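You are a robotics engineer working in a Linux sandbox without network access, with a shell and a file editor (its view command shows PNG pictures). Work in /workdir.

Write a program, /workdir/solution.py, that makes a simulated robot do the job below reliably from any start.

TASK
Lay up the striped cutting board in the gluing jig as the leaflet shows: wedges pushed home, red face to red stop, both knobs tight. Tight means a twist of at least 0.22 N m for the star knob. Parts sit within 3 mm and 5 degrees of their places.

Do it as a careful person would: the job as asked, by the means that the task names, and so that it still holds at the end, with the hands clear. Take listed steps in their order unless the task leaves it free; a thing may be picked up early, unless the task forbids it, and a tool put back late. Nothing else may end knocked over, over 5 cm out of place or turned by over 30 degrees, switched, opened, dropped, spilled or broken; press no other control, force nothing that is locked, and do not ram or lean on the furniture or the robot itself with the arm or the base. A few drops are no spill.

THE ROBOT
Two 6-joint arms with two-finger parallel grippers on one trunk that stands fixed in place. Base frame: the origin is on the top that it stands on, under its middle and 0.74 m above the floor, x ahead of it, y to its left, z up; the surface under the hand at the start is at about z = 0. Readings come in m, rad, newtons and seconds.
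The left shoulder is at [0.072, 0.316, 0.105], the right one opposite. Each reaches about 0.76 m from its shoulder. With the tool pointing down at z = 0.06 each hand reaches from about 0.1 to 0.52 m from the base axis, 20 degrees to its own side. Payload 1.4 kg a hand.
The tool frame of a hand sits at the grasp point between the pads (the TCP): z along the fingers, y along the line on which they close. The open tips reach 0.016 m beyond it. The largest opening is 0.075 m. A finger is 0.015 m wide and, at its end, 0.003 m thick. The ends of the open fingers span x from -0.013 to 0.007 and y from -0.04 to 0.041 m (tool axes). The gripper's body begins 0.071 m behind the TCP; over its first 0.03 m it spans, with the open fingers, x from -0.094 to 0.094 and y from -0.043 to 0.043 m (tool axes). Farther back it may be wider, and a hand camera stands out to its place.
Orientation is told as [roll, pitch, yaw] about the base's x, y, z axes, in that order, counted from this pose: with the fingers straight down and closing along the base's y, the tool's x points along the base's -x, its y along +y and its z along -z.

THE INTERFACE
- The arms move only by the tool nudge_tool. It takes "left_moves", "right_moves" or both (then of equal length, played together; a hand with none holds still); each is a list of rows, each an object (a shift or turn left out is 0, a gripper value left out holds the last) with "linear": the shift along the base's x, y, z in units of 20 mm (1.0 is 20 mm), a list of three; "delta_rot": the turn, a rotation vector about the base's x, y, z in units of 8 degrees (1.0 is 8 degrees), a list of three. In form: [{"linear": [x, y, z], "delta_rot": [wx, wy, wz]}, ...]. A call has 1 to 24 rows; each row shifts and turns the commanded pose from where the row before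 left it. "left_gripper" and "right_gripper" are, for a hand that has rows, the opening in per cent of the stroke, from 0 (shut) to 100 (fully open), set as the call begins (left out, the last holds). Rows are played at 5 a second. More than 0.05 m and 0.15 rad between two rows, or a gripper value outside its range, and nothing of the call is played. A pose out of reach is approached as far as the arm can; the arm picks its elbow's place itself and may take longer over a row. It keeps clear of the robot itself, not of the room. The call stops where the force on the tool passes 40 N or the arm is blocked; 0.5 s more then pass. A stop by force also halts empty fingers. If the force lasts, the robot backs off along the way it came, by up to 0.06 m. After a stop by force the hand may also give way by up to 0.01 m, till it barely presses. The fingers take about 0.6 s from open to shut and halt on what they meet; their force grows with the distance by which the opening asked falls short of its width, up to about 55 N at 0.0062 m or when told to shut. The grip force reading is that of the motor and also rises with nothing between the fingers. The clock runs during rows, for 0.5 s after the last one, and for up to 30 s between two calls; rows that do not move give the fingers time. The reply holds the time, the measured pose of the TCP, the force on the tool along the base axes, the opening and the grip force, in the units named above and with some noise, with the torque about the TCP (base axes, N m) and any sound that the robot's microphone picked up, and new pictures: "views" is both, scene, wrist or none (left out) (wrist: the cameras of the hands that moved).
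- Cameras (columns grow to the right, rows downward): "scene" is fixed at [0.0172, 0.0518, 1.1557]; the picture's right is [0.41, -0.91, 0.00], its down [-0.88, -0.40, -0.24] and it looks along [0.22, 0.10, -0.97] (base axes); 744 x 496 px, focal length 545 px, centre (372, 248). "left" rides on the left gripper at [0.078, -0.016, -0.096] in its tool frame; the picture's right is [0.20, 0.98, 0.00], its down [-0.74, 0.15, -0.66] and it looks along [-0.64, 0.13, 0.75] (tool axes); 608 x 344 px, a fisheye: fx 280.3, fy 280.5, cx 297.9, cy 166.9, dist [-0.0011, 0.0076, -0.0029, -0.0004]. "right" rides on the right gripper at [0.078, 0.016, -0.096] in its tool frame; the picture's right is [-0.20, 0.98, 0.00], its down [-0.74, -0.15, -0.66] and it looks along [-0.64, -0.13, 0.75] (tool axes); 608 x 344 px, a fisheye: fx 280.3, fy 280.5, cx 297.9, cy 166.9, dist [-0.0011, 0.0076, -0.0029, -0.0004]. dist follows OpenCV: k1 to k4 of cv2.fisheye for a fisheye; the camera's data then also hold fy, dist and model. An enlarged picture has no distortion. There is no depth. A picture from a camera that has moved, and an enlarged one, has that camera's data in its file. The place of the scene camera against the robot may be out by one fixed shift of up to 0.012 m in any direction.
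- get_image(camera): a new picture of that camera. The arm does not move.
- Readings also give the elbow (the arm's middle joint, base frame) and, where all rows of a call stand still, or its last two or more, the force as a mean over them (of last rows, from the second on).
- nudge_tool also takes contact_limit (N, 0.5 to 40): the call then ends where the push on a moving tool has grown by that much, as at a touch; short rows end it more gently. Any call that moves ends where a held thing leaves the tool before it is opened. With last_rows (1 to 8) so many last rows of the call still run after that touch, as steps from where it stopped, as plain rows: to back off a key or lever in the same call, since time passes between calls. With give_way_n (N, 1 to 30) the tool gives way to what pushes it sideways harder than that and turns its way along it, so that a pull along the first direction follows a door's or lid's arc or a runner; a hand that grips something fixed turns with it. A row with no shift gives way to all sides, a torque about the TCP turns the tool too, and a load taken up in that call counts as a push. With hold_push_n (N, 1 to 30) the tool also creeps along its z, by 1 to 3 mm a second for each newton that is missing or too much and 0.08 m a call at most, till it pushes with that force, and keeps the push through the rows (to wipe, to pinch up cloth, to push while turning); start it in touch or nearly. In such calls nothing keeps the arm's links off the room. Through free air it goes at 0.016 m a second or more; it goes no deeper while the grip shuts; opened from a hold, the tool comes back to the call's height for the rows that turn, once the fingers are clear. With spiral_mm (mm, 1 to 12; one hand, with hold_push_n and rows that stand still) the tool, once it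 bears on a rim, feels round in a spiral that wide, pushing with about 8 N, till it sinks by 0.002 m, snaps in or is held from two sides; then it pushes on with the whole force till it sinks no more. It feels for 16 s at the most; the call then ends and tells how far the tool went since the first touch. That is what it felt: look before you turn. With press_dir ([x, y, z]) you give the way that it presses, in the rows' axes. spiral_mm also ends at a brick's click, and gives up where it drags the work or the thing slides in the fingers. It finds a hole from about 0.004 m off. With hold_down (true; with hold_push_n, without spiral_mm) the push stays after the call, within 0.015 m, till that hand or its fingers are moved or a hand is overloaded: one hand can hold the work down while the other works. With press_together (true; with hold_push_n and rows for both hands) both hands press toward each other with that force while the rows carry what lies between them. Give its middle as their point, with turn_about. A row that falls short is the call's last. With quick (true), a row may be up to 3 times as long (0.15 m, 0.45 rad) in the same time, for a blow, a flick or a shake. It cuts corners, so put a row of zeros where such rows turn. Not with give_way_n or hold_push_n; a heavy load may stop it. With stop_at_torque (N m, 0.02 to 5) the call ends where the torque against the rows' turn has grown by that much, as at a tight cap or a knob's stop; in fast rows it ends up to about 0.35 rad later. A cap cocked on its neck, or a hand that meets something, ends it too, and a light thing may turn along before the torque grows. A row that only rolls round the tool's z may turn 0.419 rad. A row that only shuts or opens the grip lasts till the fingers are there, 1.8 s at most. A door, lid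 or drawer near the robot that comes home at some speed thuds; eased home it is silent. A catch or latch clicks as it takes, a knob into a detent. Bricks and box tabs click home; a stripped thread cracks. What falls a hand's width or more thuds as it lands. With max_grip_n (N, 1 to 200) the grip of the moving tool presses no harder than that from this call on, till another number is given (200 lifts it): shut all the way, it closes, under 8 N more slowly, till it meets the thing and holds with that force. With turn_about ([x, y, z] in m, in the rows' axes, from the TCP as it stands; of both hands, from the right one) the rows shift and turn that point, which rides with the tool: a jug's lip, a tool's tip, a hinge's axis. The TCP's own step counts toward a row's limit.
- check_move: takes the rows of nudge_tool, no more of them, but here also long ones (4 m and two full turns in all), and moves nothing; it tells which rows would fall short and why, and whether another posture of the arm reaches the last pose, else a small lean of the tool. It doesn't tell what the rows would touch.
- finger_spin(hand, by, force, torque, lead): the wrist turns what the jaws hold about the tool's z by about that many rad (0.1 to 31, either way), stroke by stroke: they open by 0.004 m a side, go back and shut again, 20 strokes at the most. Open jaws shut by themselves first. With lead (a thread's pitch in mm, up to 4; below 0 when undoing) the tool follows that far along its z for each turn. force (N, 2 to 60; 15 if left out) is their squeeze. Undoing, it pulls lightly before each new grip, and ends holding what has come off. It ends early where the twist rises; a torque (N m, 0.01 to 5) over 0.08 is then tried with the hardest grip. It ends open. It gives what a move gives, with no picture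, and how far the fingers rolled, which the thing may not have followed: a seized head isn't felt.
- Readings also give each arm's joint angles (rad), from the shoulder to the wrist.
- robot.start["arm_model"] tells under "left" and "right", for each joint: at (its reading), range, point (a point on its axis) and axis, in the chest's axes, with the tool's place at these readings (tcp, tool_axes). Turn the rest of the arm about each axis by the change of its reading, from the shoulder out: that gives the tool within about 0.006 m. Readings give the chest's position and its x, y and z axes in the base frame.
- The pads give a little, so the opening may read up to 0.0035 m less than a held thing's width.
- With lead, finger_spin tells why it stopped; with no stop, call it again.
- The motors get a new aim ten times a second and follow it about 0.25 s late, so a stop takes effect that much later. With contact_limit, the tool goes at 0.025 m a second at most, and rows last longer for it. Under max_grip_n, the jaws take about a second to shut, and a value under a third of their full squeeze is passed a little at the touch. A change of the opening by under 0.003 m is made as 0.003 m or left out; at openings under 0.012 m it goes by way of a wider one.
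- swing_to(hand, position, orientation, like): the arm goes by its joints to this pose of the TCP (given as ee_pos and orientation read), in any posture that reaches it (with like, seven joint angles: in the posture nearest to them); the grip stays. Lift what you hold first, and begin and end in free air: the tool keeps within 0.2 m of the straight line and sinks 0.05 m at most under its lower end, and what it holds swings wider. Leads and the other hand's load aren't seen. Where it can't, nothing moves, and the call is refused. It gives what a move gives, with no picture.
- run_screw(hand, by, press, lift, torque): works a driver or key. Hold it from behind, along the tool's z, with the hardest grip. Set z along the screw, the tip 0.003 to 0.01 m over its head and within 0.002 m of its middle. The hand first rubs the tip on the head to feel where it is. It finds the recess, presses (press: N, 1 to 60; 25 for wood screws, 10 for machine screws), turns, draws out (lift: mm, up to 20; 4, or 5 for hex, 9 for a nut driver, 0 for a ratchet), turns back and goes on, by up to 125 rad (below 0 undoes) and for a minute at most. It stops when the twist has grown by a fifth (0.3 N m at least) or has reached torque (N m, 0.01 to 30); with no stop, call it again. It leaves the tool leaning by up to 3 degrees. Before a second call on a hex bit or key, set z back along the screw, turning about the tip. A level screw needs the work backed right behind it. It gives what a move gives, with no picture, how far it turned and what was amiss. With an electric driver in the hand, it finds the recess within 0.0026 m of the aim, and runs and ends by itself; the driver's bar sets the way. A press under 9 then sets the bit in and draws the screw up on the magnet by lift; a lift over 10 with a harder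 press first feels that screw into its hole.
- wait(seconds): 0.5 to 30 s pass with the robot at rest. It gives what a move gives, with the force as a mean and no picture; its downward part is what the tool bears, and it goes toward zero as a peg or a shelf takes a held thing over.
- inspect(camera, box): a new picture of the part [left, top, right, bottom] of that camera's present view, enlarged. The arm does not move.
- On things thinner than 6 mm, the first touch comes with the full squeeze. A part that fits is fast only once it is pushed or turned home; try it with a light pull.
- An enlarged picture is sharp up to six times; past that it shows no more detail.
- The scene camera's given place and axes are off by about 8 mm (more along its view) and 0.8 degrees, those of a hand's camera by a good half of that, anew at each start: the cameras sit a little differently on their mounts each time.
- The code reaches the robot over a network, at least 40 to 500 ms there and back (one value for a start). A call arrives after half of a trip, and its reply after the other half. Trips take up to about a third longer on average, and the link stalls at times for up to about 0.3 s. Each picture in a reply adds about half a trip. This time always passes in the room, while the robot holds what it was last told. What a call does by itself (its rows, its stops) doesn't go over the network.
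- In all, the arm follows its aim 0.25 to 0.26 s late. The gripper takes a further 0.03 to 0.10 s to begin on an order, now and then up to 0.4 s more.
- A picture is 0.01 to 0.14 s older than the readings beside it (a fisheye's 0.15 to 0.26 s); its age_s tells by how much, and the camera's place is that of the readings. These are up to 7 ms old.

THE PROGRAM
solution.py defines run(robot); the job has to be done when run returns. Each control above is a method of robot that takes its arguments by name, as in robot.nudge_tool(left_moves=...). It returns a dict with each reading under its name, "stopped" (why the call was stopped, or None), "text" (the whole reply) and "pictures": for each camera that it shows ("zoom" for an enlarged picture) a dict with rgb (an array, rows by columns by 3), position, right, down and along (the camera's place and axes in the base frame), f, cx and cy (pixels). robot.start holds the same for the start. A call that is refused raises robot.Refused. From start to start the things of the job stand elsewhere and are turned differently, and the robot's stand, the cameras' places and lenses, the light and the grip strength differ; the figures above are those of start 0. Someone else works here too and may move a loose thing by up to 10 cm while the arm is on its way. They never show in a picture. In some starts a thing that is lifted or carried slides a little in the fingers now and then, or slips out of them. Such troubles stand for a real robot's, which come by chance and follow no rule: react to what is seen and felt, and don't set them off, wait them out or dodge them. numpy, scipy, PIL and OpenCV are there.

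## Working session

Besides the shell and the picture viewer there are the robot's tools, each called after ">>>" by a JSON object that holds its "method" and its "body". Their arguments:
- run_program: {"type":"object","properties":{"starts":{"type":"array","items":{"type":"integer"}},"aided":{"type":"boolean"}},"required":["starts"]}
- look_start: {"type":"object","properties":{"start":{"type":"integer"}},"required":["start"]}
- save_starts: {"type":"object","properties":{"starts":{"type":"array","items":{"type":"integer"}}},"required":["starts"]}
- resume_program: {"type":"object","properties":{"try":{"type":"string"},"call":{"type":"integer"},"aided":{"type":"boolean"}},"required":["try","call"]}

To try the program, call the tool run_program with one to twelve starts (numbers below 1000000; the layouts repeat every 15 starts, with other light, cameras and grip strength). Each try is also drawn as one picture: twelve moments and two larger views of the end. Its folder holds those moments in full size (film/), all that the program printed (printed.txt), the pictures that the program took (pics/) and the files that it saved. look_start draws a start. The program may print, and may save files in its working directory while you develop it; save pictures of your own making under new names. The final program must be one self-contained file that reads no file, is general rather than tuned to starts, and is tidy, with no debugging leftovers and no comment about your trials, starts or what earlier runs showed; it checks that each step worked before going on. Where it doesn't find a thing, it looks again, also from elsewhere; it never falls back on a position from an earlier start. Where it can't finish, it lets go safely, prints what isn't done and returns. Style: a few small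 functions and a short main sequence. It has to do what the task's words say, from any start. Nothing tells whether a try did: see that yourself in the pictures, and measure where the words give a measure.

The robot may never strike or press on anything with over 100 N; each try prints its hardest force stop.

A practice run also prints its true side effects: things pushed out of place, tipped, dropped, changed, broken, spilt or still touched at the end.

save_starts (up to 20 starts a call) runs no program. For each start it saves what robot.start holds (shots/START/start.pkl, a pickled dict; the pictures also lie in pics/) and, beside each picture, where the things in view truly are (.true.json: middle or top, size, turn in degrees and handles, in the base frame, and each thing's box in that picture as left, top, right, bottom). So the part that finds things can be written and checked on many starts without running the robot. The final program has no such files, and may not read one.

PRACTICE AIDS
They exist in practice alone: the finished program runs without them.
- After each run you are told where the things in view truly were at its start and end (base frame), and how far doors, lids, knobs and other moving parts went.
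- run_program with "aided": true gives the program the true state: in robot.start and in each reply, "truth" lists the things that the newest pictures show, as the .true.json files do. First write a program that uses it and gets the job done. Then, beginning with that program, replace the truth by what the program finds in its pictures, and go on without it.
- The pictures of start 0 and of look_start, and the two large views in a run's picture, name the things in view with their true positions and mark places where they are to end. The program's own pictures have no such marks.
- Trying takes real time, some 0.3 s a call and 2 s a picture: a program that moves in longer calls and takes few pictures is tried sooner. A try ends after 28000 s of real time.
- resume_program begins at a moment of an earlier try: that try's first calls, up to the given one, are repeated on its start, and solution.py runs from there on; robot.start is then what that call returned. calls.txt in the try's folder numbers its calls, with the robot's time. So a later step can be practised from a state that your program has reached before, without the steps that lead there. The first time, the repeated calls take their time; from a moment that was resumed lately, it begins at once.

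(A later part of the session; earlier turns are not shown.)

```bash
cd /workdir; cat src/c3*; cat dev/h.py; cat dev/x3.py; cat dev/mk.sh
```

```text
# ---------------------------------------------------------------- the room

WANTED = {'jig': 1, 'walnut': 1, 'caul': 1, 'leaflet': 1, 'padauk': 1, 'maple': 2, 'cherry': 2, 'tub': 1, 'wedge': 2, 'knob': 2}
SYMMETRY = {'jig': 1, 'leaflet': 1, 'wedge': 1, 'knob': 6, 'tub': 16}


def likenesses(kind, T):
    """All the poses in which a thing looks just as it does at T."""
    turns, middle = SYMMETRY.get(kind, 2), pose(z=SHAPES[kind].middle[2])
    rolls = 4 if kind == 'walnut' else 1 + SHAPES[kind].long
    return [T @ middle @ pose(rx=2 * np.pi * i / rolls) @ pose(rz=2 * np.pi * k / turns) @ inv(middle)
            for i in range(rolls) for k in range(turns)]


def grid(centre, radius, step, heights):
    steps = np.arange(-radius, radius + 1, step)
    places = np.stack(np.meshgrid(steps, steps, heights), -1).reshape(-1, 3)
    return places[norm(places[:, :2], axis=1) <= radius] + (*centre[:2], 0)


class Room:
    """The things on the bench, as far as they have been seen."""

    def __init__(self, robot):
        self.filter, self.things, self.fitted = Filter(), [], []
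        self.wall, self.mast = Thing(self.filter, 'wall', WALL), Thing(self.filter, 'mast', MAST)
        self.mast.put(pose(), np.zeros(6))
        self.left, self.right = self.arms = [Arm(robot, self, side) for side in ('left', 'right')]

    def all(self, kind):
        return [thing for thing in self.things if thing.kind == kind]

    @property
    def jig(self):
        return self.all('jig')[0]

    def loose(self, kind):
        """The parts of a kind that are not fitted yet; if none has been seen, one whose place is unknown."""
        if all(part in self.fitted for part in self.all(kind)):
            self.things.append(Thing(self.filter, kind))
            self.things[-1].put(pose(300, 0, -1000), np.zeros(6))
        return [part for part in self.all(kind) if part not in self.fitted]

    def fixtures(self):
        if not self.all('jig'):
            return [self.mast]
        self.wall.put(self.jig.T, np.zeros(6))
        return [self.mast, self.wall]

    def bare(self, picture, points, but=None):
        """Which of these points are neither in nor behind a known thing."""
        eye, free = picture.camera()[:3, 3], np.ones(len(points), bool)
        known = [(thing.shape, thing.T) for thing in self.things + self.fixtures() if thing is not but]
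        for shape, T in known + [(LIMBS[0], arm.base) for arm in self.arms]:
            free[free] = ~shape.hides(apply(inv(T), eye), apply(inv(T), points[free]), -3)
        return free

    def votes(self, pictures, thing, colour, points, blur):
        """How many of the pictures show this colour of a thing at each point, and how many show another."""
        pixels = [picture.project(apply(inv(picture.camera()), points)) for picture in pictures]
        alike = np.array([p.at(p.likeness(colour, blur), u) > .45 for p, u in zip(pictures, pixels)])
        shown = np.array([p.at(p.clear, u) > 0 for p, u in zip(pictures, pixels)]) & alike.any(0)
        for picture, row in zip(pictures, shown):
            row[row] = self.bare(picture, points[row], thing)
        return (shown & alike).sum(0), (shown & ~alike).sum(0)

    def sightings(self, picture, thing, centre, radius):
        """Where around a place the colours of one picture speak for an upright thing: (score, pose)."""
        shape, large = thing.shape, thing.shape.size > 300
        places = grid(centre, radius, 20 if large else 9, [20 if large else 1.4 * shape.middle[2]])
        masked = picture.at(picture.clear, picture.project(apply(inv(picture.camera()), places))) == 0
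        places = places[(self.votes([picture], thing, shape.mark, places, 3)[0] > 0) | (masked & large)]
        turns = np.arange(0, 2 * np.pi, np.clip(25 / shape.size, .12, .5))
        turns = twist(self.jig.T)[5] + np.arange(-.2, .21, .1) if thing.kind == 'leaflet' else turns
        rows = RANDOM.permutation([(x, y, shape.middle[2], 0, 0, turn) for x, y, _ in places for turn in turns])[:60000]
        return search([picture], shape, poses(rows), (1, 1, 0, 0, 0, 1), 2) if len(rows) else []

    def seek(self, pictures, thing, centre, radius, least, afresh=True):
        """Look for an upright thing by its colours, and believe the best sighting whose edges agree."""
        sightings, size = [], thing.shape.size
        for picture in pictures:
            for score, T in self.sightings(picture, thing, centre, radius):
                view, middle = inv(picture.camera()) @ T, apply(T, thing.shape.middle[None])
                yes, no = self.votes([p for p in pictures if p.arm is picture.arm], thing, thing.shape.mark, middle, 9)
                trust = 1 if size > 300 else (yes[0] + .4 + .6 * yes.any()) / (yes[0] + no[0] + 1) * min(1, 550 / norm(view[:3, 3]))
                sightings += [(score * trust, picture, view)] * int(self.bare(picture, middle, thing)[0])
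        sightings = sorted([found for found in sightings if found[0] >= least], key=lambda found: -found[0])
        shares = {'jig': (.8,), 'leaflet': (.8, .55)}.get(thing.kind, (.55,))
        for share, (score, picture, view) in itertools.product(shares, sightings):
            self.note('seek' if afresh else 'again', picture, thing, score, picture.camera() @ view)
            picture.arm.loosen(picture.q)
            forget = thing.remember()
            if afresh:
                thing.put(picture.camera() @ view, (100, 100, .3, .003, .003, 1))
            view = min(likenesses(thing.kind, view), key=lambda U: norm(twist(inv(U) @ picture.view(thing))[3:]))
            error = 50 if thing.shape.long else 3 + size / 70, 3 + size / 100, .3 if thing.kind == 'knob' else .03 + 8 / size
            surprise = self.filter.update(lambda: twist(inv(view) @ picture.view(thing))[[0, 1, 5]] / error, picture.unknowns(thing))
            if surprise < 5 and picture.measure(thing, self.things, share):
                return True
            self.note('fail', picture, thing, surprise, picture.camera() @ view)
            forget()
        return False

    def agreement(self, pictures, part, T, others):
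        """Measure a part near T in all the pictures; tells how well their edges bear that out, from 0 to 1."""
        part.put(T, np.r_[4 if part.shape.long else 2, 2, 2, 4 / (part.shape.high - part.shape.low)[[2, 0, 0]]])
        shares = [picture.share for picture in pictures if picture.measure(part, self.things) is not None]
        borne = -5 < apply(part.T, part.shape.corners)[:, 2].min() < 5 or -8 < clearance([(part.shape, part.T)], others) < 5
        return borne * sum(shares) / (len(shares) + .4)

    def hunt(self, pictures, part, centre, radius):
        """Put a part that may lie anyhow, and on anything, where the pictures show it best; tells their agreement."""
        others, results = [(thing.shape, thing.T) for thing in self.things + self.fixtures() if thing is not part], []
        places = grid(centre, radius, 7, np.arange(7, 100, 7))
        yes, no = self.votes(pictures, part, part.shape.colours[0], places, 1)
        weights = (yes - 2 * no).clip(0) ** 3 + 1e-6
        trials = np.c_[RANDOM.choice(places, 40000, p=weights / weights.sum()), Rotation.random(40000, random_state=RANDOM).as_rotvec()]
        for score, T in climb(pictures, part.shape, poses(trials), others + [(BENCH, pose())]):
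            forget = part.remember()
            share = self.agreement(pictures, part, T, others)
            self.note('hunt', pictures[0], part, score, T, share)
            results.append((score * (.2 + share), part.T))
            forget()
        score, T = max(results, key=lambda result: result[0])
        return self.agreement(pictures, part, T, others) * (score > .09)

    def follow(self, picture, thing):
        """Measure a known thing again, by way of its colours if the camera's place is still in doubt."""
        expected = picture.view(thing)
        H = self.filter.slope(lambda: twist(inv(expected) @ picture.view(thing))[:2], picture.unknowns(thing))[1]
        doubt = np.sqrt(np.trace(H @ self.filter.P @ H.T))
        if doubt > 12:
            return self.seek([picture], thing, thing.middle, 3 * doubt, .65 if thing.kind in STRIPS else .5, afresh=False)
        return picture.measure(thing, self.things)

    def discover(self, pictures, kinds):
        """Find what is still wanted of these kinds."""
        for kind in kinds:
            while len(self.all(kind)) < WANTED[kind] and (kind == 'jig' or self.all('jig')):
                thing = Thing(self.filter, kind)
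                centre = (300, 0) if kind == 'jig' else apply(self.jig.T, np.array([180 if kind == 'leaflet' else -90, 0, 0]))
                if not self.seek(pictures, thing, centre, 70 if kind == 'leaflet' else 650, .25):
                    break
                self.things.append(thing)
                for picture in pictures:
                    self.follow(picture, thing)
                    if kind == 'caul':
                        self.follow(picture, self.jig)

    def refresh(self, picture, but=None):
        """Measure all that is near in this picture, and follow up loose things that have been moved."""
        for thing in self.things:
            if thing is not but and thing.kind != 'leaflet' and not thing.holder and norm(picture.view(thing)[:3, 3]) < 450:
                if self.follow(picture, thing) is False and thing.kind != 'jig' and thing not in self.fitted:
                    self.seek([picture], thing, thing.middle, 120, .6)

    def note(self, *a):
        pass


# ================= dev harness
import pickle,time,traceback,os,sys
np.set_printoptions(precision=2,suppress=True,linewidth=170)
_log=open('log.txt','w');_print=print
def print(*a): _print(*a,file=_log,flush=True)
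class Proxy:
    def __init__(s,robot): s.r=robot;s.n=0;s.start=robot.start;s.Refused=robot.Refused;s.truth={};s.last=robot.start
    def __getattr__(s,name):
        def f(**k):
            try: r=getattr(s.r,name)(**k);s.n+=1
            except s.Refused as e: print('REFUSED',name,str(e)[:150]);raise
            if 'time' in r: s.last=r
            sd=k.get('hand') or k.get('camera') or ('left' if 'left_moves' in k else 'right')
            o={a:(len(b) if a.endswith('moves') else round(b,2) if isinstance(b,float) else b) for a,b in k.items() if a not in('position','orientation','like') and b!=200}
            print('  #%d'%s.n,r.get('time'),name[:5],o,r.get(sd+'_ee_pos'),'F',r.get(sd+'_contact_force'),'gap',r.get(sd+'_finger_gap'),r['stopped'] or '',*[v for a,v in r.items() if 'sound' in a])
            if r['stopped'] or name not in('nudge_tool','get_image','swing_to') or set(k)-{sd+'_moves',sd+'_gripper','views','max_grip_n'} and name=='nudge_tool': print('     TEXT',[l for l in r['text'].split('\n') if not l.startswith(('left','right','chest','time'))])
            if r.get('truth'): s.truth=r['truth']
            return r
        return f
def draw(pic,scale=1):
    im=(pic.rgb*(.8+.2*pic.clear[...,None])).clip(0,255).astype(np.uint8)
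    for t,view in pic.seen:
        try: P=pic.outline(t.shape,view,[])[0]
        except Exception: continue
        for u in pic.project(apply(view,P)): cv2.circle(im,(int(round(u[0])),int(round(u[1]))),0,(0,255,0),1)
    cv2.imwrite('o%03d.png'%pic.n,im[...,::-1])
_look=Arm.look
def look(s):
    p=_look(s);p.n=s.robot.n;p.seen=[]
    if s.robot.r is not None and hasattr(s.robot,'last'):
        d=dict(s.robot.last['pictures'][s.side]);d['rgb']=cv2.imencode('.png',d['rgb'])[1];dump(s.room,'s%03d'%p.n,dict(pic=d,side=s.side,truth=s.robot.last.get('truth')))
    return p
Arm.look=look
_measure=Picture.measure
def measure(s,thing,others=(),least=.55):
    e=s.view(thing);r=_measure(s,thing,others,least)
    if r is not None: print('    measure#%d'%s.n,thing.kind,r,'share %.2f'%s.share,'moved',twist(inv(e)@s.view(thing))*[1,1,1,57.3,57.3,57.3])
    if r is not None: s.seen=[x for x in s.seen if x[0] is not thing]+[(thing,s.view(thing))];draw(s)
    return r
Picture.measure=measure
Room.note=lambda s,tag,pic,thing,score,T,*a:print('    ',tag,'#%d'%pic.n,thing.kind,'%.2f'%score,apply(T,thing.shape.middle),'%.0f tilt %.0f'%(np.arctan2(T[1,0],T[0,0])/DEG,np.arccos(T[2,2].clip(-1,1))/DEG),*['%.2f'%x for x in a])
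def traced(f,after=None):
    def g(*a,**k):
        t=time.process_time();print('>',f.__name__,*[x.kind if isinstance(x,Thing) else x.side if isinstance(x,Arm) else '' for x in a]);r=f(*a,**k)
        print('<',f.__name__,'cpu %.1f'%(time.process_time()-t),after(a,r) if after else '');return r
    return g
for _n in 'survey pick put_down free_spot hover release inspect push_strip find let_go'.split():
    if _n in globals(): globals()[_n]=traced(globals()[_n])
approach=traced(approach,lambda a,r:('cost %.1f'%r.cost,r.arm.side,twist(r.hold.reach@DOWN)*[1,1,1,57.3,57.3,57.3],r.gap))
_mis=misplacement
def misplacement(pic,part,place,spread):
    r=_mis(pic,part,place,spread);print('    OFF',part.kind,r*[1,1,1,57.3,57.3,57.3],truth_of(pic.arm,part));return r
def truth_of(arm,part):
    c=[t for t in arm.robot.truth if part.kind in t['name']];t=min(c,key=lambda t:norm(np.array(t['centre'])*1000-part.middle)) if c else None
    return t and ('true',t['centre'],t['yaw'],t['tilt'])
check_hold=traced(check_hold,lambda a,r:twist(inv(a[0].held.local)@DOWN)*[1,1,1,57.3,57.3,57.3])
_move=Arm.move
def move(s,*P,**k):
    _move(s,*P,**k);print('    miss',(s.tool()-P[-1])[:3,3],twist(s.tool()@inv(P[-1]))[3:]/DEG,'dq',(s.q-s.goal)/DEG)
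Arm.move=move
_settle=Arm.settle
def settle(s,T,*a,**k):
    n=s.robot.n;_settle(s,T,*a,**k);at=k.get('at',a[2] if len(a)>2 else pose());print('    settled',s.robot.n-n,twist(inv(T@at)@s.tool()@at)*[1,1,1,57.3,57.3,57.3])
Arm.settle=settle
_command=Arm.command;CMD=[]
def command(s,aims,step,**k):
    q=s.q;_command(s,aims,step,**k);CMD.append((s.robot.n,s.side,q,np.array(aims),s.q,s.lag(s.q,np.zeros(6)),s.held and s.held.kind))
Arm.command=command
def dump(room,name,more={}):
    th=lambda t:(t.kind,t.index,t.guess,t.holder and getattr(t.holder,'side','jig'),t.place)
    d=dict(x=room.filter.x,P=room.filter.P,things=[th(t) for t in room.things],fitted=[room.things.index(t) for t in room.fitted],top=getattr(room,'top',None),n=room.left.robot.n,
        arms=[{k:getattr(a,k) for k in('q','gap','aim','goal','slack_at','parked')} for a in room.arms])
    pickle.dump({**d,**more},open(name+'.pkl','wb'))
    if not more: print('=== checkpoint',name,'call',d['n'])
def load(room,path):
    d=pickle.load(open(path,'rb'));A={a.side:a for a in room.arms}
    for k,i,g,h,*pl in d['things']:
        t=Thing(room.filter,k);t.place=pl[0] if pl else None;t.index,t.guess,t.holder=i,g,room.jig if h=='jig' else A.get(h);room.things.append(t)
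        if h in A: A[h].held=t
    room.filter.x,room.filter.P,room.top=d['x'],d['P'],d['top'];room.fitted=[room.things[i] for i in d['fitted']]
    for a,v in zip(room.arms,d['arms']): a.__dict__.update({'parked':lookout(.7*a.sign,a.sign),**v})
    room.left.robot.n=d['n'];return d
def report(room):
    for t in room.things: print('  thing',t.kind,t.T[:3,3],twist(t.T)[3:]/DEG,'in jig',twist(inv(room.jig.T)@t.T)*[1,1,1,57.3,57.3,57.3])
def run(robot):
    robot=Proxy(robot);room=Room(robot);t0=time.process_time()
    try:
        if RESUME: load(room,RESUME)
        else: survey(room);report(room);dump(room,'c0')
        if 'experiment' in globals(): experiment(room)
        else:
          for kind,place,method in steps()[len(room.fitted):UPTO]:
            print('=== fit',kind);fit(room,kind,place,method);dump(room,'c%d'%len(room.fitted))
          room.left.park()
    except Exception as e:
        print(traceback.format_exc());_print('FAIL',repr(e)[:200]);dump(room,'cx')
    pickle.dump(CMD,open('cmd.pkl','wb'));report(room);_print('fitted',len(room.fitted),'calls',robot.n,'cpu %.0f'%(time.process_time()-t0))
# full job with forced drops on the way to the jig
_hover=hover;DROPS=set();RS=None
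def hover(arm,P,height):
    k=len(arm.room.fitted)
    if k in DROPS:
        DROPS.discard(k);goal=arm.solve(arm.above(carrying(arm,P),height+45),0);arm.relax();way=[arm.goal,*arm.route(goal)]
        f=RS.uniform(0,1);L=np.r_[0,np.cumsum(norm(np.diff(way,axis=0),axis=1))];stop=np.array([np.interp(f*L[-1],L,c) for c in np.transpose(way)])
        arm.lead([q for q,l in zip(way[1:],L[1:]) if l<f*L[-1]]+[stop],35)
        print('FORCED DROP',arm.held.kind,arm.held.middle)
        arm.nudge([{'linear':[*RS.normal(0,.25,2),0]}]*2+[{}]*2,left_gripper=float(arm.gap+12)/.75);arm.move(pose(z=15)@arm.T);arm.grip(0);arm.aim=arm.goal=arm.q
        raise Trouble('forced drop')
    _hover(arm,P,height)
_hunt=Room.hunt
def hunt(s,P,part,*a):
    r=_hunt(s,P,part,*a);print('SAMPLE',part.kind,s.things.index(part),*[p.n for p in P]);print('HUNT %.2f'%r,part.middle,part.T[2,:3],truth_of(s.left,part));return r
Room.hunt=hunt
def experiment(room):
    global RS
    RS=np.random.default_rng(int(room.things[3].T[0,3]*100)%10000)
    if not room.fitted: DROPS.update([RS.integers(1,6),RS.integers(6,8),RS.integers(8,11)]);print('DROPS',DROPS)
    for kind,place,method in steps()[len(room.fitted):]:
        print('=== fit',kind);fit(room,kind,place,method);dump(room,'c%d'%len(room.fitted))
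    room.left.park()
#!/bin/bash
# usage: mk.sh UPTO [RESUME_PKL] [experiment.py]   |  mk.sh final
cd /workdir
if [ "$1" = final ]; then cat src/c[1-9].py > solution.py; exit; fi
{ cat src/c[1-9].py dev/h.py; echo "UPTO=$1"; if [ -n "$2" ]; then echo "RESUME='/workdir/$2'"; else echo "RESUME=None"; fi; [ -n "$3" ] && cat $3; } > solution.py
python3 -m py_compile solution.py && echo ok
```

```bash
cd /workdir; cat src/c2*
```

```text
# ---------------------------------------------------------------- what is known

class Filter:
    """An iterated Kalman filter whose state grows as unknowns are added."""

    def __init__(self):
        self.x, self.P = np.zeros(0), np.zeros((0, 0))

    def add(self, spread):
        self.x, self.P = np.r_[self.x, np.zeros(len(spread))], block_diag(self.P, np.diag(np.square(spread)))
        return np.arange(len(self.x) - len(spread), len(self.x))

    def renew(self, index, spread, keep=0.):
        """Forget what is known of these unknowns, but for the share to keep."""
        self.x[index] *= keep
        self.P[index] *= keep
        self.P[:, index] *= keep
        self.P[index, index] += (1 - keep ** 2) * np.square(spread)

    def slope(self, function, index):
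        value = function()
        H = np.zeros((len(value), len(self.x)))
        for i in index:
            self.x[i] += 1e-3
            H[:, i] = (function() - value) / 1e-3
            self.x[i] -= 1e-3
        return value, H

    def update(self, misfit, index):
        """Take in that misfit() is zero, give or take one; tells how surprising that is."""
        before = self.x.copy()
        for _ in range(2):
            value, H = self.slope(misfit, index)
            news, weight = value + H @ (before - self.x), inv(H @ self.P @ H.T + np.eye(len(value)))
            gain = self.P @ H.T @ weight
            self.x = before - gain @ news
        self.P = self.P - gain @ H @ self.P
        self.P = (self.P + self.P.T) / 2
        return np.sqrt(news @ weight @ news)


class Thing:
    """Something whose pose is estimated: in the room, or in the frame of the arm or the jig that holds it."""

    def __init__(self, filter_, kind, shape=None):
        self.filter, self.kind, self.shape = filter_, kind, shape or SHAPES[kind]
        self.index, self.guess, self.holder, self.place = filter_.add(np.zeros(6)), None, None, None

    def put(self, T, spread, holder=None):
        self.guess, self.holder = T, holder
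        self.filter.renew(self.index, spread)

    def remember(self):
        """A function that takes back all that is learnt from now on."""
        saved = self.filter.x.copy(), self.filter.P.copy(), self.guess, self.holder

        def forget():
            self.filter.x, self.filter.P, self.guess, self.holder = saved
        return forget

    @property
    def local(self):
        return self.guess @ pose(*self.filter.x[self.index])

    @property
    def T(self):
        return self.holder.T @ self.local if self.holder else self.local

    @property
    def middle(self):
        return apply(self.T, self.shape.middle)


# ---------------------------------------------------------------- the arms' build

LINKS = [(2, (0, 0, 0)), (1, (20, 0, 0)), (1, (0, 0, 264)), (1, (245, 0, 60)), (0, (0, 0, -74)), (2, (0, 0, 0))]
DOWN = pose(ry=np.pi)
FLANGE = pose(-44, 0, -166.3) @ DOWN
LOWEST = np.array([-2.58, -1.53, -.96, -3.106, -1.535, -2.059])
HIGHEST = np.array([2.58, 2.05, 1.483, -.035, 1.535, 2.059])
SAG = np.array([0, .01, .02, .13, .13, 0])


def chain(base, q):
    """The frames of the six joints and of the tool."""
    frames = [base]
    for (axis, offset), angle in zip(LINKS, q):
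        frames.append(frames[-1] @ pose(*offset, *np.eye(3)[axis] * angle))
    return frames[1:] + [frames[-1] @ FLANGE]


def joints(base, T):
    """The joint angles that put the tool at T, or None."""
    W = inv(base) @ T @ inv(FLANGE)
    heading = np.arctan2(W[1, 3], W[0, 3])
    W = pose(rz=-heading) @ W
    pitch, roll, yaw = np.arctan2(W[0, 2], W[2, 2]), -np.arcsin(W[1, 2].clip(-1, 1)), np.arctan2(W[1, 0], W[1, 1])
    r, z = W[0, 3] - 20 + 74 * np.sin(pitch), W[2, 3] + 74 * np.cos(pitch)
    upper, fore = 264, np.hypot(245, 60)
    cosine = (r * r + z * z - upper ** 2 - fore ** 2) / (2 * upper * fore)
    if abs(cosine) > 1:
        return None
    bend = np.arccos(cosine)
    shoulder = np.arctan2(r, z) - np.arctan2(fore * np.sin(bend), upper + fore * cosine)
    elbow = bend - np.arctan2(245, 60)
    return np.array([heading, shoulder, elbow, pitch - shoulder - elbow, roll, yaw])


class Linkage:
    """An arm's geometry, with the estimated errors of its joint readings, its base and its camera's mount."""
    SLACK = np.full(6, .0025)

    def __init__(self, filter_, side):
        self.filter, self.side, self.sign = filter_, side, 1 if side == 'left' else -1
        self.base, self.q, self.slack_at = pose(60, 300 * self.sign, 105), None, np.zeros(6)
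        along, right = unit(np.array([-.6431, .1332 * self.sign, .7541])), unit(np.array([.2028 * self.sign, .9792, 0]))
        self.mount = pose(78.2, -16.2 * self.sign, -96)
        self.mount[:3, :3] = np.c_[right, np.cross(along, right), along]
        self.offset, self.slack = filter_.add([.01, .015, .045, .045, .03, .04]), filter_.add(self.SLACK)
        self.sag, self.foot = filter_.add([0, .02, .04, .05, .07, 0]), filter_.add([12, 8, 6, .008, .018, .005])
        self.seat = filter_.add([7, 7, 7, .006, .006, .006])
        self.index = np.r_[self.offset, self.slack, self.sag, self.foot, self.seat]

    def loosen(self, q):
        """The errors that no model covers hold only near the posture in which they were seen."""
        self.filter.renew(self.slack, self.SLACK, np.exp(-norm(q - self.slack_at) / .6))
        self.slack_at = q

    def error(self, q):
        """What has to be added to the joint readings q."""
        x, frames = self.filter.x, np.array(chain(self.base, q))
        axes = np.array([frame[:3, axis] for frame, (axis, _) in zip(frames, LINKS)])
        lever = (apply(frames[-1], np.array([-40, 0, -100])) - frames[:-1, :3, 3]) / 1000
        return x[self.offset] + x[self.slack] + (SAG + x[self.sag]) * (axes[:, 1] * lever[:, 0] - axes[:, 0] * lever[:, 1])

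    def frames(self, q=None):
        q = self.q if q is None else q
        return chain(self.base @ pose(*self.filter.x[self.foot]), q + self.error(q))

    def tool(self, q=None):
        return self.frames(q)[-1]

    T = property(tool)

    def lens(self):
        """The camera's pose in the tool's frame."""
        return self.mount @ pose(*self.filter.x[self.seat])

    def solve(self, T, margin=.03):
        """The joint readings at which the tool is truly at T, or None if that is not within the limits."""
        true = joints(self.base @ pose(*self.filter.x[self.foot]), T)
        if true is None or (true < LOWEST - .15).any() or (true > HIGHEST + .15).any():
            return None
        q = true - self.error(true - self.filter.x[self.offset])
        return q if (q > LOWEST + margin).all() and (q < HIGHEST - margin).all() else None


# ---------------------------------------------------------------- seeing

# log(red / green), log(green / blue) and the range of log(green), each counted from the bench top's
COLOURS = {'cherry': (.49, .47, -.9, 0), 'maple': (.09, .21, -.3, .65), 'walnut': (.22, .19, -1.4, -.25),
           'padauk': (.86, .15, -1.5, -.4), 'oak': (.24, .41, -.8, .25), 'beech': (.3, .4, -.8, .35),
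           'pine': (.16, .24, -.2, .5), 'red': (.98, .11, -1.3, -.3), 'white': (.03, .05, .35, .8),
           'black': (.03, .04, -2.5, -.38), 'brass': (.14, .5, -1, .5), 'orange': (.56, .76, -.5, .2),
           'hole': (.35, .6, -2.5, -.45)}


class Picture:
    """A hand camera's picture, with the arm's readings at that moment."""

    def __init__(self, arm, data):
        self.arm, self.q, self.gap = arm, arm.q, round(arm.gap, 1)
        self.rgb = cv2.GaussianBlur(data['rgb'].astype(np.float32), (0, 0), .7)
        self.focal, self.centre = (float(data['f']), float(data['fy'])), (float(data['cx']), float(data['cy']))
        self.bend = [float(k) for k in data['dist']]
        self.mask_hand(hand(self.gap, arm.sign)[:2])

    def camera(self):
        return self.arm.tool(self.q) @ self.arm.lens()

    def view(self, thing):
        """The thing's pose as the camera sees it."""
        return inv(self.arm.lens()) @ thing.local if thing.holder is self.arm else inv(self.camera()) @ thing.T

    def unknowns(self, thing):
        """The filter's unknowns on which the view of a thing depends."""
        return np.unique(np.r_[self.arm.index, thing.index, (thing.holder or thing).index])

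    def project(self, points):
        x, y, z = np.moveaxis(points, -1, 0)
        r = np.sqrt(x * x + y * y) + 1e-9
        angle = np.minimum(np.arctan2(r, z), 1.6)
        (k1, k2, k3, k4), a = self.bend, angle * angle
        scale = angle * (1 + a * (k1 + a * (k2 + a * (k3 + a * k4)))) / r
        return np.stack([x * scale * self.focal[0] + self.centre[0], y * scale * self.focal[1] + self.centre[1]], -1)

    def mask_hand(self, shapes):
        self.clear = np.zeros(self.rgb.shape[:2], np.uint8)
        cv2.circle(self.clear, np.int32(self.centre), int(self.focal[0] * 1.09), 1, -1)
        for hull in (hull for shape in shapes for hull in shape.hulls):
            ends = apply(inv(self.arm.lens()), hull.points[hull.simplices[:, :2]])
            pixels = self.project(np.linspace(ends[:, 0], ends[:, 1], 5).reshape(-1, 3))
            cv2.fillConvexPoly(self.clear, cv2.convexHull(pixels.round().astype(np.int32)), 0)
        self.clear = cv2.erode(self.clear, np.ones((7, 7)), borderValue=0)

    def at(self, image, pixels):
        u, v = np.moveaxis(pixels + .5, -1, 0).astype(int)
        return image[v.clip(0, image.shape[0] - 1), u.clip(0, image.shape[1] - 1)]

    def tints(self):
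        """The pixels' colours, counted from the bench top's, which is a lighter grey than the fingers."""
        red, green, blue = cv2.split(np.log(self.rgb + 4))
        tints = np.dstack([red - green, green - blue, green])
        on_fingers = self.project(apply(inv(self.arm.lens()), fingers(round(self.gap)).skin[0]))
        bench = np.median(self.at(tints, on_fingers), axis=0) + (-.04, -.03, .95)
        greys = tints[(self.clear > 0) & (abs(tints - bench) < (.08, .08, .35)).all(2)]
        tints -= np.median(np.r_[greys, np.tile(bench, (3000, 1))], axis=0)
        tints[self.rgb[..., 2] > 250] = COLOURS['white'][:3]
        return tints

    @functools.lru_cache(40)
    def likeness(self, colour, blur=0):
        """How much each pixel looks like this colour, from 0 to 1; or the most within so many pixels."""
        if blur:
            return cv2.dilate(self.likeness(colour), np.ones((2 * blur + 1, 2 * blur + 1)))
        (a, b, darkest, lightest), (x, y, light), off = COLOURS[colour], cv2.split(self.tints), 0
        if colour == 'black':  # counted from the bench top close by, which may lie in a shadow
            greys = self.clear * (abs(self.tints - (0, 0, -.1)) < (.08, .08, .35)).all(2) * 1.
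            light = light - gaussian_filter(light * greys, 20) / (gaussian_filter(greys, 20) + .1)
        red, green, blue = np.moveaxis((self.rgb < 250) | (self.rgb[..., 2:] > 250), -1, 0)
        for miss, if_below, if_above in (((x - a) / (.05 + .2 * a), red, green), ((y - b) / (.06 + .17 * b), green, blue),
                                         ((light - light.clip(darkest, lightest)) / .12, green, True)):
            off = off + miss * miss * np.where(miss < 0, if_below, if_above)  # a burnt-out channel may be any brighter
        return np.where(self.clear, 1 / (1 + off * off), .4).astype(np.float32)

    @functools.lru_cache(40)
    def lines(self, blur):
        """Each pixel's edge as a complex number: its strength, up to 1, and twice its direction."""
        down, right = np.gradient(self.rgb, axis=(0, 1)) / (self.rgb.mean(2, keepdims=True) + 40)
        lines = ((down - 1j * right) ** 2).sum(2)
        return gaussian_filter(self.clear * lines / (abs(lines) + .002), blur) * np.sqrt(1 + blur * blur / 2)

    def viewer(self, trials):
        """Functions that tell, for each of a thing's trial poses, its points' pixels and how they face the camera."""
        views = (inv(self.camera()) @ trials).astype(np.float32)
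        eyes = -np.einsum('kji,kj->ki', views[:, :3, :3], views[:, :3, 3])
        return (lambda points: self.project(points.astype(np.float32) @ views[:, :3, :3].transpose(0, 2, 1) + views[:, None, :3, 3]),
                lambda points, normals: (eyes @ normals.T - (points * normals).sum(1)) / norm(eyes, axis=1)[:, None])

    def paint_scores(self, shape, trials, count):
        """For each pose: how well the faces have their colours, and the pixels just outside do not."""
        (pixels, facing), (spots, normals, colours), (rim, _, n1, n2, solid, _, _) = self.viewer(trials), shape.skin, shape.edges
        score, names = 1, [name for name in dict.fromkeys(shape.colours) if name in COLOURS]
        for name in names:
            odds = (colours == name) * np.where(normals @ trials[:, 2, :3].mean(0) > -.9, 1, .01)
            i = RANDOM.choice(len(spots), count, p=odds / odds.sum())
            j = RANDOM.choice(np.flatnonzero(shape.colours[solid] == name), count)
            inner = facing(spots[i], normals[i]).clip(0)
            outer = (facing(rim[j], n1[j]) > 0) != (facing(rim[j], n2[j]) > 0)
            own = (self.at(self.likeness(name), pixels(spots[i])) * inner).sum(1) / (inner.sum(1) + 1e-6)
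            own[inner.mean(1) < .01] = .7
            beside = pixels(rim[j] + (3 + np.ptp(rim) / 100) * (n1[j] + n2[j]))
            spill = (self.at(self.likeness(name), beside) * (.4 + .6 * self.at(self.clear, beside)) * outer).sum(1) / (outer.sum(1) + 1)
            score = score * ((own - spill).clip(0) + .02) ** ((2 if name == names[0] else 1) / (len(names) + 1))
        return score

    def edge_scores(self, shape, trials, count, blur):
        """For each pose: how well the edges that should show lie on edges of the picture."""
        pixels, facing = self.viewer(trials)
        j = RANDOM.choice(len(shape.edges[0]), count)
        places, along, n1, n2 = [column[j] for column in shape.edges[:4]]
        first, second, here = facing(places, n1), facing(places, n2), pixels(places)
        weight = (first * second < 0) + .6 * (np.minimum(first, second) > .1) * ((n1 * n2).sum(1) < .7)
        direction = (unit(pixels(places + along) - here) @ (1, 1j)) ** 2
        support = (self.at(self.lines(blur), here) * direction.conj()).real * weight
        one_sided = 0 if shape.long else .7 * abs((support * direction).sum(1))
        return (support.sum(1) - one_sided) / (weight.sum(1) + 1)

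    def shows(self, points, view, blockers):
        """Which of these points of a thing lie in the picture with nothing before them."""
        shown = self.at(self.clear, self.project(apply(view, points))) > 0
        for shape, its_view, margin in blockers:
            shown[shown] = ~shape.hides(inv(its_view)[:3, 3], apply(inv(its_view) @ view, points[shown]), margin)
        return shown

    def outline(self, shape, view, blockers):
        """The edge points that should show: their places, directions and weights, and which lie on a rim."""
        places, along, n1, n2, _, number, count = shape.edges
        eye = inv(view)[:3, 3]
        rays, scale = unit(eye - places), self.focal[0] / norm(eye - places, axis=1)
        first, second = [(rays * n).sum(1) * scale for n in (n1, n2)]
        rim, crease = first * second < 0, (np.minimum(first, second) > .2) & ((n1 * n2).sum(1) < .7)
        i = np.flatnonzero((rim | crease) & (count % np.ceil(2.5 / scale) == 0))
        i = i[self.shows(places[i], view, [(shape, view, .3), *blockers])]
        return places[i], along[i], 1 / np.sqrt(1 + np.bincount(number[i])[number[i]] / 4), rim[i]

    def profiles(self, places, along, view, reach, worth=None):
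        """How strong an edge is across each point, and how a small move of the thing shifts that point."""
        pixels = self.project(apply(view, places))
        tangent = unit(self.project(apply(view, places + along * .01)) - pixels)
        normal = tangent @ [[0, 1], [-1, 0]]
        moves = [pose(*row) for row in np.eye(6) * 1e-4]
        slope = np.array([((self.project(apply(view @ M, places)) - pixels) * normal).sum(1) for M in moves]).T / 1e-4
        line = pixels[:, None] + np.arange(-reach - .5, reach + .6, .5)[:, None] * normal[:, None]
        colour = sum(cv2.remap(self.rgb, (line + s * tangent[:, None]).astype(np.float32), None, cv2.INTER_LINEAR)
                     for s in (-1.5, 0, 1.5)) / 3
        change = norm(colour[:, 2:] - colour[:, :-2], axis=2) / (colour.mean((1, 2))[:, None] + 40)
        return change * self.at(self.clear if worth is None else worth, line[:, 1:-1]), slope

    def coarse_fit(self, shape, places, along, view, spread):
        """The move of the thing, within its spread, that lays the most of its outline on edges of its colours."""
        slope = self.profiles(places, along, view, 1)[1]
        reach = int(np.clip(3 * np.sqrt(((slope @ spread) * slope).sum(1)).max(), 4, 50))
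        own = np.max([self.likeness(name, 2) for name in set(shape.colours) & set(COLOURS)], axis=0)
        change = self.profiles(places, along, view, reach, self.clear * (.1 + .9 * own))[0]
        change, root = change / (change + .08), np.linalg.cholesky(spread + 1e-10 * np.eye(6))
        trials = RANDOM.normal(size=(1000, 6))
        for blur in np.geomspace(reach / 3, 1, 7):
            smooth = cv2.GaussianBlur(change, (0, 1), blur) - cv2.GaussianBlur(change, (0, 1), 3 * blur + 3)
            columns = (2 * (trials @ (slope @ root).T + reach) + .5).astype(int).clip(0, 4 * reach)
            scores = smooth[np.arange(len(places)), columns].mean(1) - .002 * (trials ** 2).sum(1)
            best = trials[np.argsort(-scores)[:40]]
            trials = RANDOM.multivariate_normal(best.mean(0), 1.5 * np.cov(best.T) + 1e-4 * np.eye(6), 1000)
            trials[:40] = best
        return root @ best[0]

    def slide(self, shape, view, spread, blockers):
        """The shift of a long part along its length that puts its ends where its edges and its colour end."""
        spine = np.array(box(np.arange(-270, 270), (0,), shape.high[2:]))
        pixels, lengths = self.project(apply(view, spine)), spine[:, 0]
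        shown, chroma = self.shows(spine, view, blockers), self.at(self.tints, pixels)[:, :2]
        own = np.median(chroma[shown & (abs(lengths) < 90)], axis=0) if (shown & (abs(lengths) < 90)).any() else 0
        alike = (1 / (1 + (norm(chroma - own, axis=1) / .11) ** 4) - .5) * shown * norm(np.gradient(pixels, axis=0), axis=1)

        def score(shift):
            places, along, _, rim = self.outline(shape, view @ pose(shift), blockers)
            change = self.profiles(places, along, view @ pose(shift), 1)[0].max(1) if len(places) else np.zeros(0)
            edges = ((change / (change + .05) - .5) * np.where(rim, 1, .4)).sum()
            return edges + .4 * alike[abs(lengths - shift) < shape.high[0]].sum() - (shift / spread) ** 2 / 2
        rough = max(np.arange(-1, 1, 6 / min(3 * spread, 150)) * min(3 * spread, 150), key=score)
        return max(rough + np.arange(-12, 12, 1.2), key=score)

    def fit(self, shape, expected, spread, blockers):
        """Fit the outline: the view found, equations for a further move, and the share of the rim that shows."""
        view, rows, lengthwise = expected, None, spread[0, 0] ** .5 * shape.long
        narrow = np.diag([3 / max(lengthwise, 3), 1, 1, 1, 1, 1])
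        for turn, reach in enumerate((None, 3, 2, 3, 2, 2)):
            if turn == 3 and lengthwise > 3:
                view = view @ pose(self.slide(shape, view, lengthwise, blockers))
            places, along, weight, rim = self.outline(shape, view, blockers)
            if rim.sum() < 8:
                return view, rows, None
            if reach is None:
                view = view @ pose(*self.coarse_fit(shape, places, along, view, narrow @ spread @ narrow))
                continue
            change, slope = self.profiles(places, along, view, reach)
            left, middle, right = change[:, :-2], change[:, 1:-1], change[:, 2:]
            offsets = np.arange(-reach + .5, reach, .5)
            peaks = middle * (middle >= left) * (middle > right)
            pick = np.arange(len(places)), (peaks * np.exp(-(offsets / reach) ** 2)).argmax(1)
            shift = offsets[pick[1]] + (left - right)[pick] / np.minimum((left - 2 * middle + right)[pick], -1e-6) / 4
            weight, step = weight * (peaks[pick] > .03) / .5, np.zeros(6)
            prior = inv(spread + 1e-10 * np.eye(6))
            for _ in range(4):
                robust = weight / np.sqrt(1 + ((shift - slope @ step) / (reach * .3)) ** 2) ** 1.5
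                rows = np.c_[slope, shift] * robust[:, None]
                step = np.linalg.solve(rows[:, :6].T @ rows[:, :6] + prior,
                                       rows[:, :6].T @ rows[:, 6] - prior @ twist(inv(expected) @ view))
            view = view @ pose(*step)
            rows[:, 6] -= rows[:, :6] @ step
        return view, np.linalg.qr(rows, mode='r')[:6], ((abs(shift - slope @ step) < 1) & (weight > 0))[rim].mean()

    def measure(self, thing, others=(), least=.55):
        """Learn from a thing's edges where it and the camera are; False if it isn't there, None if it is hidden."""
        self.arm.loosen(self.q)
        filter_, index, expected = thing.filter, self.unknowns(thing), self.view(thing)
        H = filter_.slope(lambda: twist(inv(expected) @ self.view(thing)), index)[1]
        blockers = [(other.shape, self.view(other), -.5 if thing.kind == 'jig' else .7) for other in others if other is not thing]
        view, rows, self.share = self.fit(thing.shape, expected, H @ filter_.P @ H.T, blockers)
        if self.share is None or self.share < least:
            return None if self.share is None else False
        filter_.update(lambda: rows[:, :6] @ twist(inv(view) @ self.view(thing)) - rows[:, 6], index)
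        return True


def search(pictures, shape, trials, free, count):
    """The poses, with their scores, in which a shape best explains the colours; each grows out of one of the
    trials, which are frames at the shape's middle, by moves along and about the free axes."""
    def best(frames, samples, number):
        scores = np.mean([picture.paint_scores(shape, frames @ pose(*-shape.middle), samples) for picture in pictures], axis=0)
        order = np.argsort(-scores)[:number]
        return frames[order], scores[order]

    found, extent = [], shape.high - shape.low
    scale = np.r_[1, 1, 1, 2 / np.sqrt(extent @ extent - extent ** 2)] * free
    trials = best(best(trials, 12, 2000)[0], 60, 400)[0] if len(trials) else trials
    while len(trials) and len(found) < count:
        frames = trials[:1]
        for spread in np.geomspace(9, 1.3, 4 if sum(free) < 6 else 9):
            moves = poses(RANDOM.normal(size=(120, 6)) * spread * scale)
            frames, scores = best(frames[RANDOM.integers(len(frames), size=120)] @ moves, 150, 6)
        T = frames[0] @ pose(*np.mean([twist(inv(frames[0]) @ F) for F in frames], axis=0)) @ pose(*-shape.middle)
        found.append((scores[0], T))
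        trials = trials[1:][shape.distances(apply(inv(T), trials[1:, :3, 3])).min(1) > 12]
    return found


def climb(pictures, shape, frames, others):
    """Like search, for a part that may lie anyhow among the others: many trials climb toward poses whose colours and
    edges suit all the pictures, and the weakest drop out."""
    def score(frames, count, blur):
        trials = frames @ pose(*-shape.middle)
        free = np.all([other.distances(apply(inv(T), frames[:, :3, 3])).min(1) > 4 for other, T in others], axis=0)
        return free * np.mean([picture.paint_scores(shape, trials, count) * (.15 + picture.edge_scores(shape, trials, 3 * count, blur)).clip(0)
                               for picture in pictures], axis=0)

    extent = shape.high - shape.low
    scale = np.r_[1, 1, 1, 2.5 / np.sqrt(extent @ extent - extent ** 2)]
    scores = np.concatenate([score(batch, 16, 5) for batch in np.array_split(frames, 10)])
    for spread, number in np.geomspace((6, 400), (.7, 24), 28):
        order = np.argsort(-scores)[:2500]
        places, turns = frames[order, :3, 3], frames[order, :3, :3].reshape(-1, 9)
        near = np.tril(cdist(places, places) < shape.size / 2)
        crowding = near.sum(1) ** .1 * (near & (cdist(turns, turns) < .9)).sum(1) ** .3
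        frames = frames[order[np.argsort(-scores[order] / crowding)[:int(number)]]]
        moves = RANDOM.normal(size=(len(frames), 20, 6)) * spread * scale
        scores = score(frames.repeat(20, 0) @ poses(moves.reshape(-1, 6)), int(24 + 60 / spread), round(spread))
        frames = frames @ poses(np.take_along_axis(moves, np.argsort(-scores.reshape(-1, 20))[:, :4, None], 1).mean(1))
        scores = score(frames, 200, round(spread))
    return list(zip(scores, frames @ pose(*-shape.middle)))
```

```bash
cd /workdir; grep -nE "^=== |Trying|FORCED|HUNT|^< approach|^way|knob at|OFF" runs/035_start53/log.txt | cut -c1-200 | tail -70; cat dev/lg.sh dev/sum.sh; ls runs/035_start53 | grep -v '^[os][0-9]'
```

```text
2472:HUNT 0.00 [452.2  100.07  21.07] [ 0.84 -0.01  0.54] ('true', [0.469, 0.104, 0.015], 109.0, 90)
2594:HUNT 0.00 [453.78 105.08  18.88] [ 0.09 -0.66  0.75] ('true', [0.469, 0.104, 0.015], 109.0, 90)
2857:HUNT 0.71 [457.15 106.73  14.48] [0.97 0.05 0.22] ('true', [0.469, 0.104, 0.015], 109.0, 90)
2976:HUNT 0.00 [452.69 105.41  18.36] [ 0.42 -0.83  0.36] ('true', [0.469, 0.104, 0.015], 109.0, 90)
3097:HUNT 0.00 [456.58 102.5   19.02] [ 0.78  0.63 -0.07] ('true', [0.469, 0.104, 0.015], 109.0, 90)
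3098:Trying again: the wedge is not to be seen.
3234:HUNT 0.00 [453.83 107.04  18.78] [0.77 0.04 0.64] ('true', [0.469, 0.104, 0.015], 109.0, 90)
3355:HUNT 0.56 [455.67 108.56  12.83] [0.99 0.08 0.11] ('true', [0.469, 0.104, 0.015], 109.0, 90)
3634:HUNT 0.00 [459.25 107.46  13.37] [ 0.97 -0.04  0.24] ('true', [0.469, 0.104, 0.015], 109.0, 90)
3755:HUNT 0.00 [453.18 104.6   19.24] [ 0.72 -0.1   0.68] ('true', [0.469, 0.104, 0.015], 109.0, 90)
3874:HUNT 0.57 [346.36  38.77  17.2 ] [ 0.97 -0.06  0.24] ('true', [0.469, 0.104, 0.015], 109.0, 90)
3875:Trying again: the wedge is not to be seen.
4001:HUNT 0.75 [453.81 108.61  17.06] [ 0.02 -1.    0.03] ('true', [0.469, 0.104, 0.015], 109.0, 90)
4022:< approach cpu 1.6 ('cost 55.4', 'left', array([ -0.  , -10.  ,  35.  ,  69.29, -69.29,  69.29]), np.int64(44))
4038:Trying again: the wedge is not in the hand as it should be.
4192:HUNT 0.82 [252.52 -32.72  16.15] [-0.01 -1.    0.01] ('true', [0.266, -0.036, 0.015], 36.0, 90)
4207:< approach cpu 0.7 ('cost 34.3', 'right', array([ -0.  ,  -7.07,  57.07,  35.18,  35.18, -84.93]), np.int64(66))
4232:Trying again: the wedge has slipped out.
4347:HUNT 0.00 [345.    50.36  49.25] [ 0.92  0.   -0.4 ] ('true', [0.286, 0.07, 0.019], -32.0, 90)
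4459:HUNT 0.44 [249.27 279.32  90.39] [ 0.46 -0.06 -0.89] ('true', [0.28, 0.358, 0.061], -90.0, 0)
4720:HUNT 0.69 [ 360.17 -128.97   33.71] [ 0.98 -0.16  0.11] ('true', [0.286, 0.07, 0.019], -32.0, 90)
4828:HUNT 0.53 [270.61  73.97  28.16] [-0.97 -0.14 -0.18] ('true', [0.286, 0.07, 0.019], -32.0, 90)
4942:HUNT 0.86 [271.85  74.41  18.22] [-1.   -0.02  0.03] ('true', [0.286, 0.07, 0.019], -32.0, 90)
4962:Trying again: the wedge is gone.
5083:HUNT 0.84 [211.38  64.81  18.52] [-1.   -0.01  0.02] ('true', [0.226, 0.061, 0.019], -32.0, 90)
5101:< approach cpu 1.2 ('cost 33.1', 'left', array([  -8.66,    0.  ,   55.  ,   90.01,   -0.  , -155.9 ]), np.int64(58))
5252:HUNT 0.46 [120.96 103.91  17.77] [-0.14 -0.99 -0.05] ('true', [0.132, 0.097, 0.015], -130.0, 83)
5365:HUNT 0.80 [118.75  99.11  14.71] [ 0.99 -0.    0.12] ('true', [0.132, 0.097, 0.015], -130.0, 83)
5381:< approach cpu 0.7 ('cost 30.4', 'left', array([ 5.3 ,  0.  , 58.48,  0.  , 32.  ,  0.  ]), np.int64(58))
5435:< approach cpu 0.6 ('cost 0.7', 'left', array([ 0.,  0., 60.,  0.,  0.,  0.]), np.int64(58))
5483:    OFF wedge [ 0.17 -0.41 -0.36 -0.21 -0.04 -0.02] ('true', [0.28, 0.202, 0.061], -90.0, 0)
5497:    OFF wedge [ 0.02 -0.85 -0.7  -0.37 -0.16  0.06] ('true', [0.28, 0.202, 0.061], -90.0, 0)
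5499:=== checkpoint c8 call 1062
5500:=== fit caul
5516:< approach cpu 1.2 ('cost 0.3', 'left', array([-57.,   0.,  23.,   0.,   0.,   0.]), np.int64(60))
5541:FORCED DROP caul [389.29 135.95 150.68]
5546:Trying again: forced drop.
5673:HUNT 0.87 [381.21 101.99  14.77] [-0.    1.    0.01] ('true', [0.395, 0.099, 0.016], 71.0, 90)
5692:< approach cpu 1.3 ('cost 30.3', 'left', array([  0.  , -10.  ,  12.5 ,  90.01,  -0.  ,  -0.  ]), np.int64(43))
5707:Trying again: the caul is not in the hand as it should be.
5862:HUNT 0.80 [334.56 -13.14  11.97] [ 0. -0.  1.] ('true', [0.348, -0.017, 0.013], 125.0, 180)
5881:< approach cpu 1.2 ('cost 0.8', 'left', array([-57.,   0.,  23.,   0.,   0.,   0.]), np.int64(60))
5930:    OFF caul [ 0.83  0.19 -1.08 -0.81 -0.34 -0.12] ('true', [0.348, 0.28, 0.061], 90.0, 180)
5932:=== checkpoint c9 call 1170
5933:=== fit knob
5950:< approach cpu 1.0 ('cost 26.7', 'right', array([ 0.,  0., 24.,  0.,  0.,  0.]), np.float64(65.2))
6009:< approach cpu 1.1 ('cost 2.7', 'left', array([ -3.42,   0.  ,  23.4 ,   0.  , -20.  ,   0.  ]), np.float64(65.2))
6051:knob at 0 [-0.19  0.04 -5.31  0.    0.    0.01]
6056:way (0, 60, -60)
6336:    OFF knob [ 0.3   0.   -0.37  0.01  0.2   1.5 ] ('true', [0.247, 0.28, 0.084], -67.0, 0)
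6338:=== checkpoint c10 call 1370
6339:=== fit knob
6357:< approach cpu 1.0 ('cost 30.0', 'right', array([ -5.3 ,   0.  ,  22.48,   0.  , -32.  ,   0.  ]), np.float64(65.2))
6512:HUNT 0.85 [485.95 -20.26  10.78] [-0.01  0.01  1.  ] ('true', [0.497, -0.025, 0.012], 32.0, 0)
6585:Trying again: the knob is not seen well.
6713:HUNT 0.86 [485.44 -19.53  10.14] [-0.01  0.    1.  ] ('true', [0.497, -0.025, 0.012], 32.0, 0)
6786:Trying again: the knob is not seen well.
6914:HUNT 0.84 [485.51 -19.34  10.72] [ 0.01 -0.    1.  ] ('true', [0.497, -0.025, 0.012], 32.0, 0)
6987:Trying again: the knob is not seen well.
7115:HUNT 0.84 [486.02 -19.78   9.83] [-0.   -0.01  1.  ] ('true', [0.497, -0.025, 0.012], 32.0, 0)
7188:Trying again: the knob is not seen well.
7316:HUNT 0.83 [485.15 -19.73  10.79] [ 0.01 -0.    1.  ] ('true', [0.497, -0.025, 0.012], 32.0, 0)
7389:Trying again: the knob is not seen well.
7517:HUNT 0.84 [485.69 -19.57  10.69] [0.01 0.   1.  ] ('true', [0.497, -0.025, 0.012], 32.0, 0)
7590:Trying again: the knob is not seen well.
7718:HUNT 0.84 [485.48 -19.91  11.22] [0.01 0.   1.  ] ('true', [0.497, -0.025, 0.012], 32.0, 0)
7791:Trying again: the knob is not seen well.
7919:HUNT 0.85 [486.13 -19.15  10.95] [0. 0. 1.] ('true', [0.497, -0.025, 0.012], 32.0, 0)
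7992:Trying again: the knob is not seen well.
8004:=== checkpoint cx call 1851
#!/bin/bash
# lg.sh run from-pattern to-pattern [all]
sed -n "/$2/,/$3/p" /workdir/runs/$1/log.txt | sed "s/left_moves/L/;s/right_moves/R/;s/nudge //;s/_gripper//;s/  */ /g;s/np.int64//;s/array//" | cut -c1-${W:-125} | if [ -z "$4" ]; then grep -v "^ #.*gap [0-9.]* *$" | grep -v "^> \(release\|push\|check_hold\|pick\|insp\|hover\|free\|appr\)\|^< \(release\|push\|pick\|insp\|hover\|free\|put\)\|TEXT \[\]\|^ miss\|^ thing"; else cat; fi
#!/bin/bash
# sum.sh RUN... : key events
for r in "$@"; do echo "## $r $(tail -1 /workdir/runs/$r/printed.txt | cut -c1-100)"; grep -E "^=== fit|OFF|Trying|proud|knob at|^way|Error|^Trouble|REFUSED|TEXT \['|^< approach" /workdir/runs/$r/log.txt | sed 's/  */ /g;s/< approach cpu//;s/array//' | cut -c1-${W:-140}; done
c0.pkl
c1.pkl
c10.pkl
c2.pkl
c3.pkl
c4.pkl
c5.pkl
c6.pkl
c7.pkl
c8.pkl
c9.pkl
calls.txt
cmd.pkl
cx.pkl
film
film.png
log.txt
pics
printed.txt
solution.py
```

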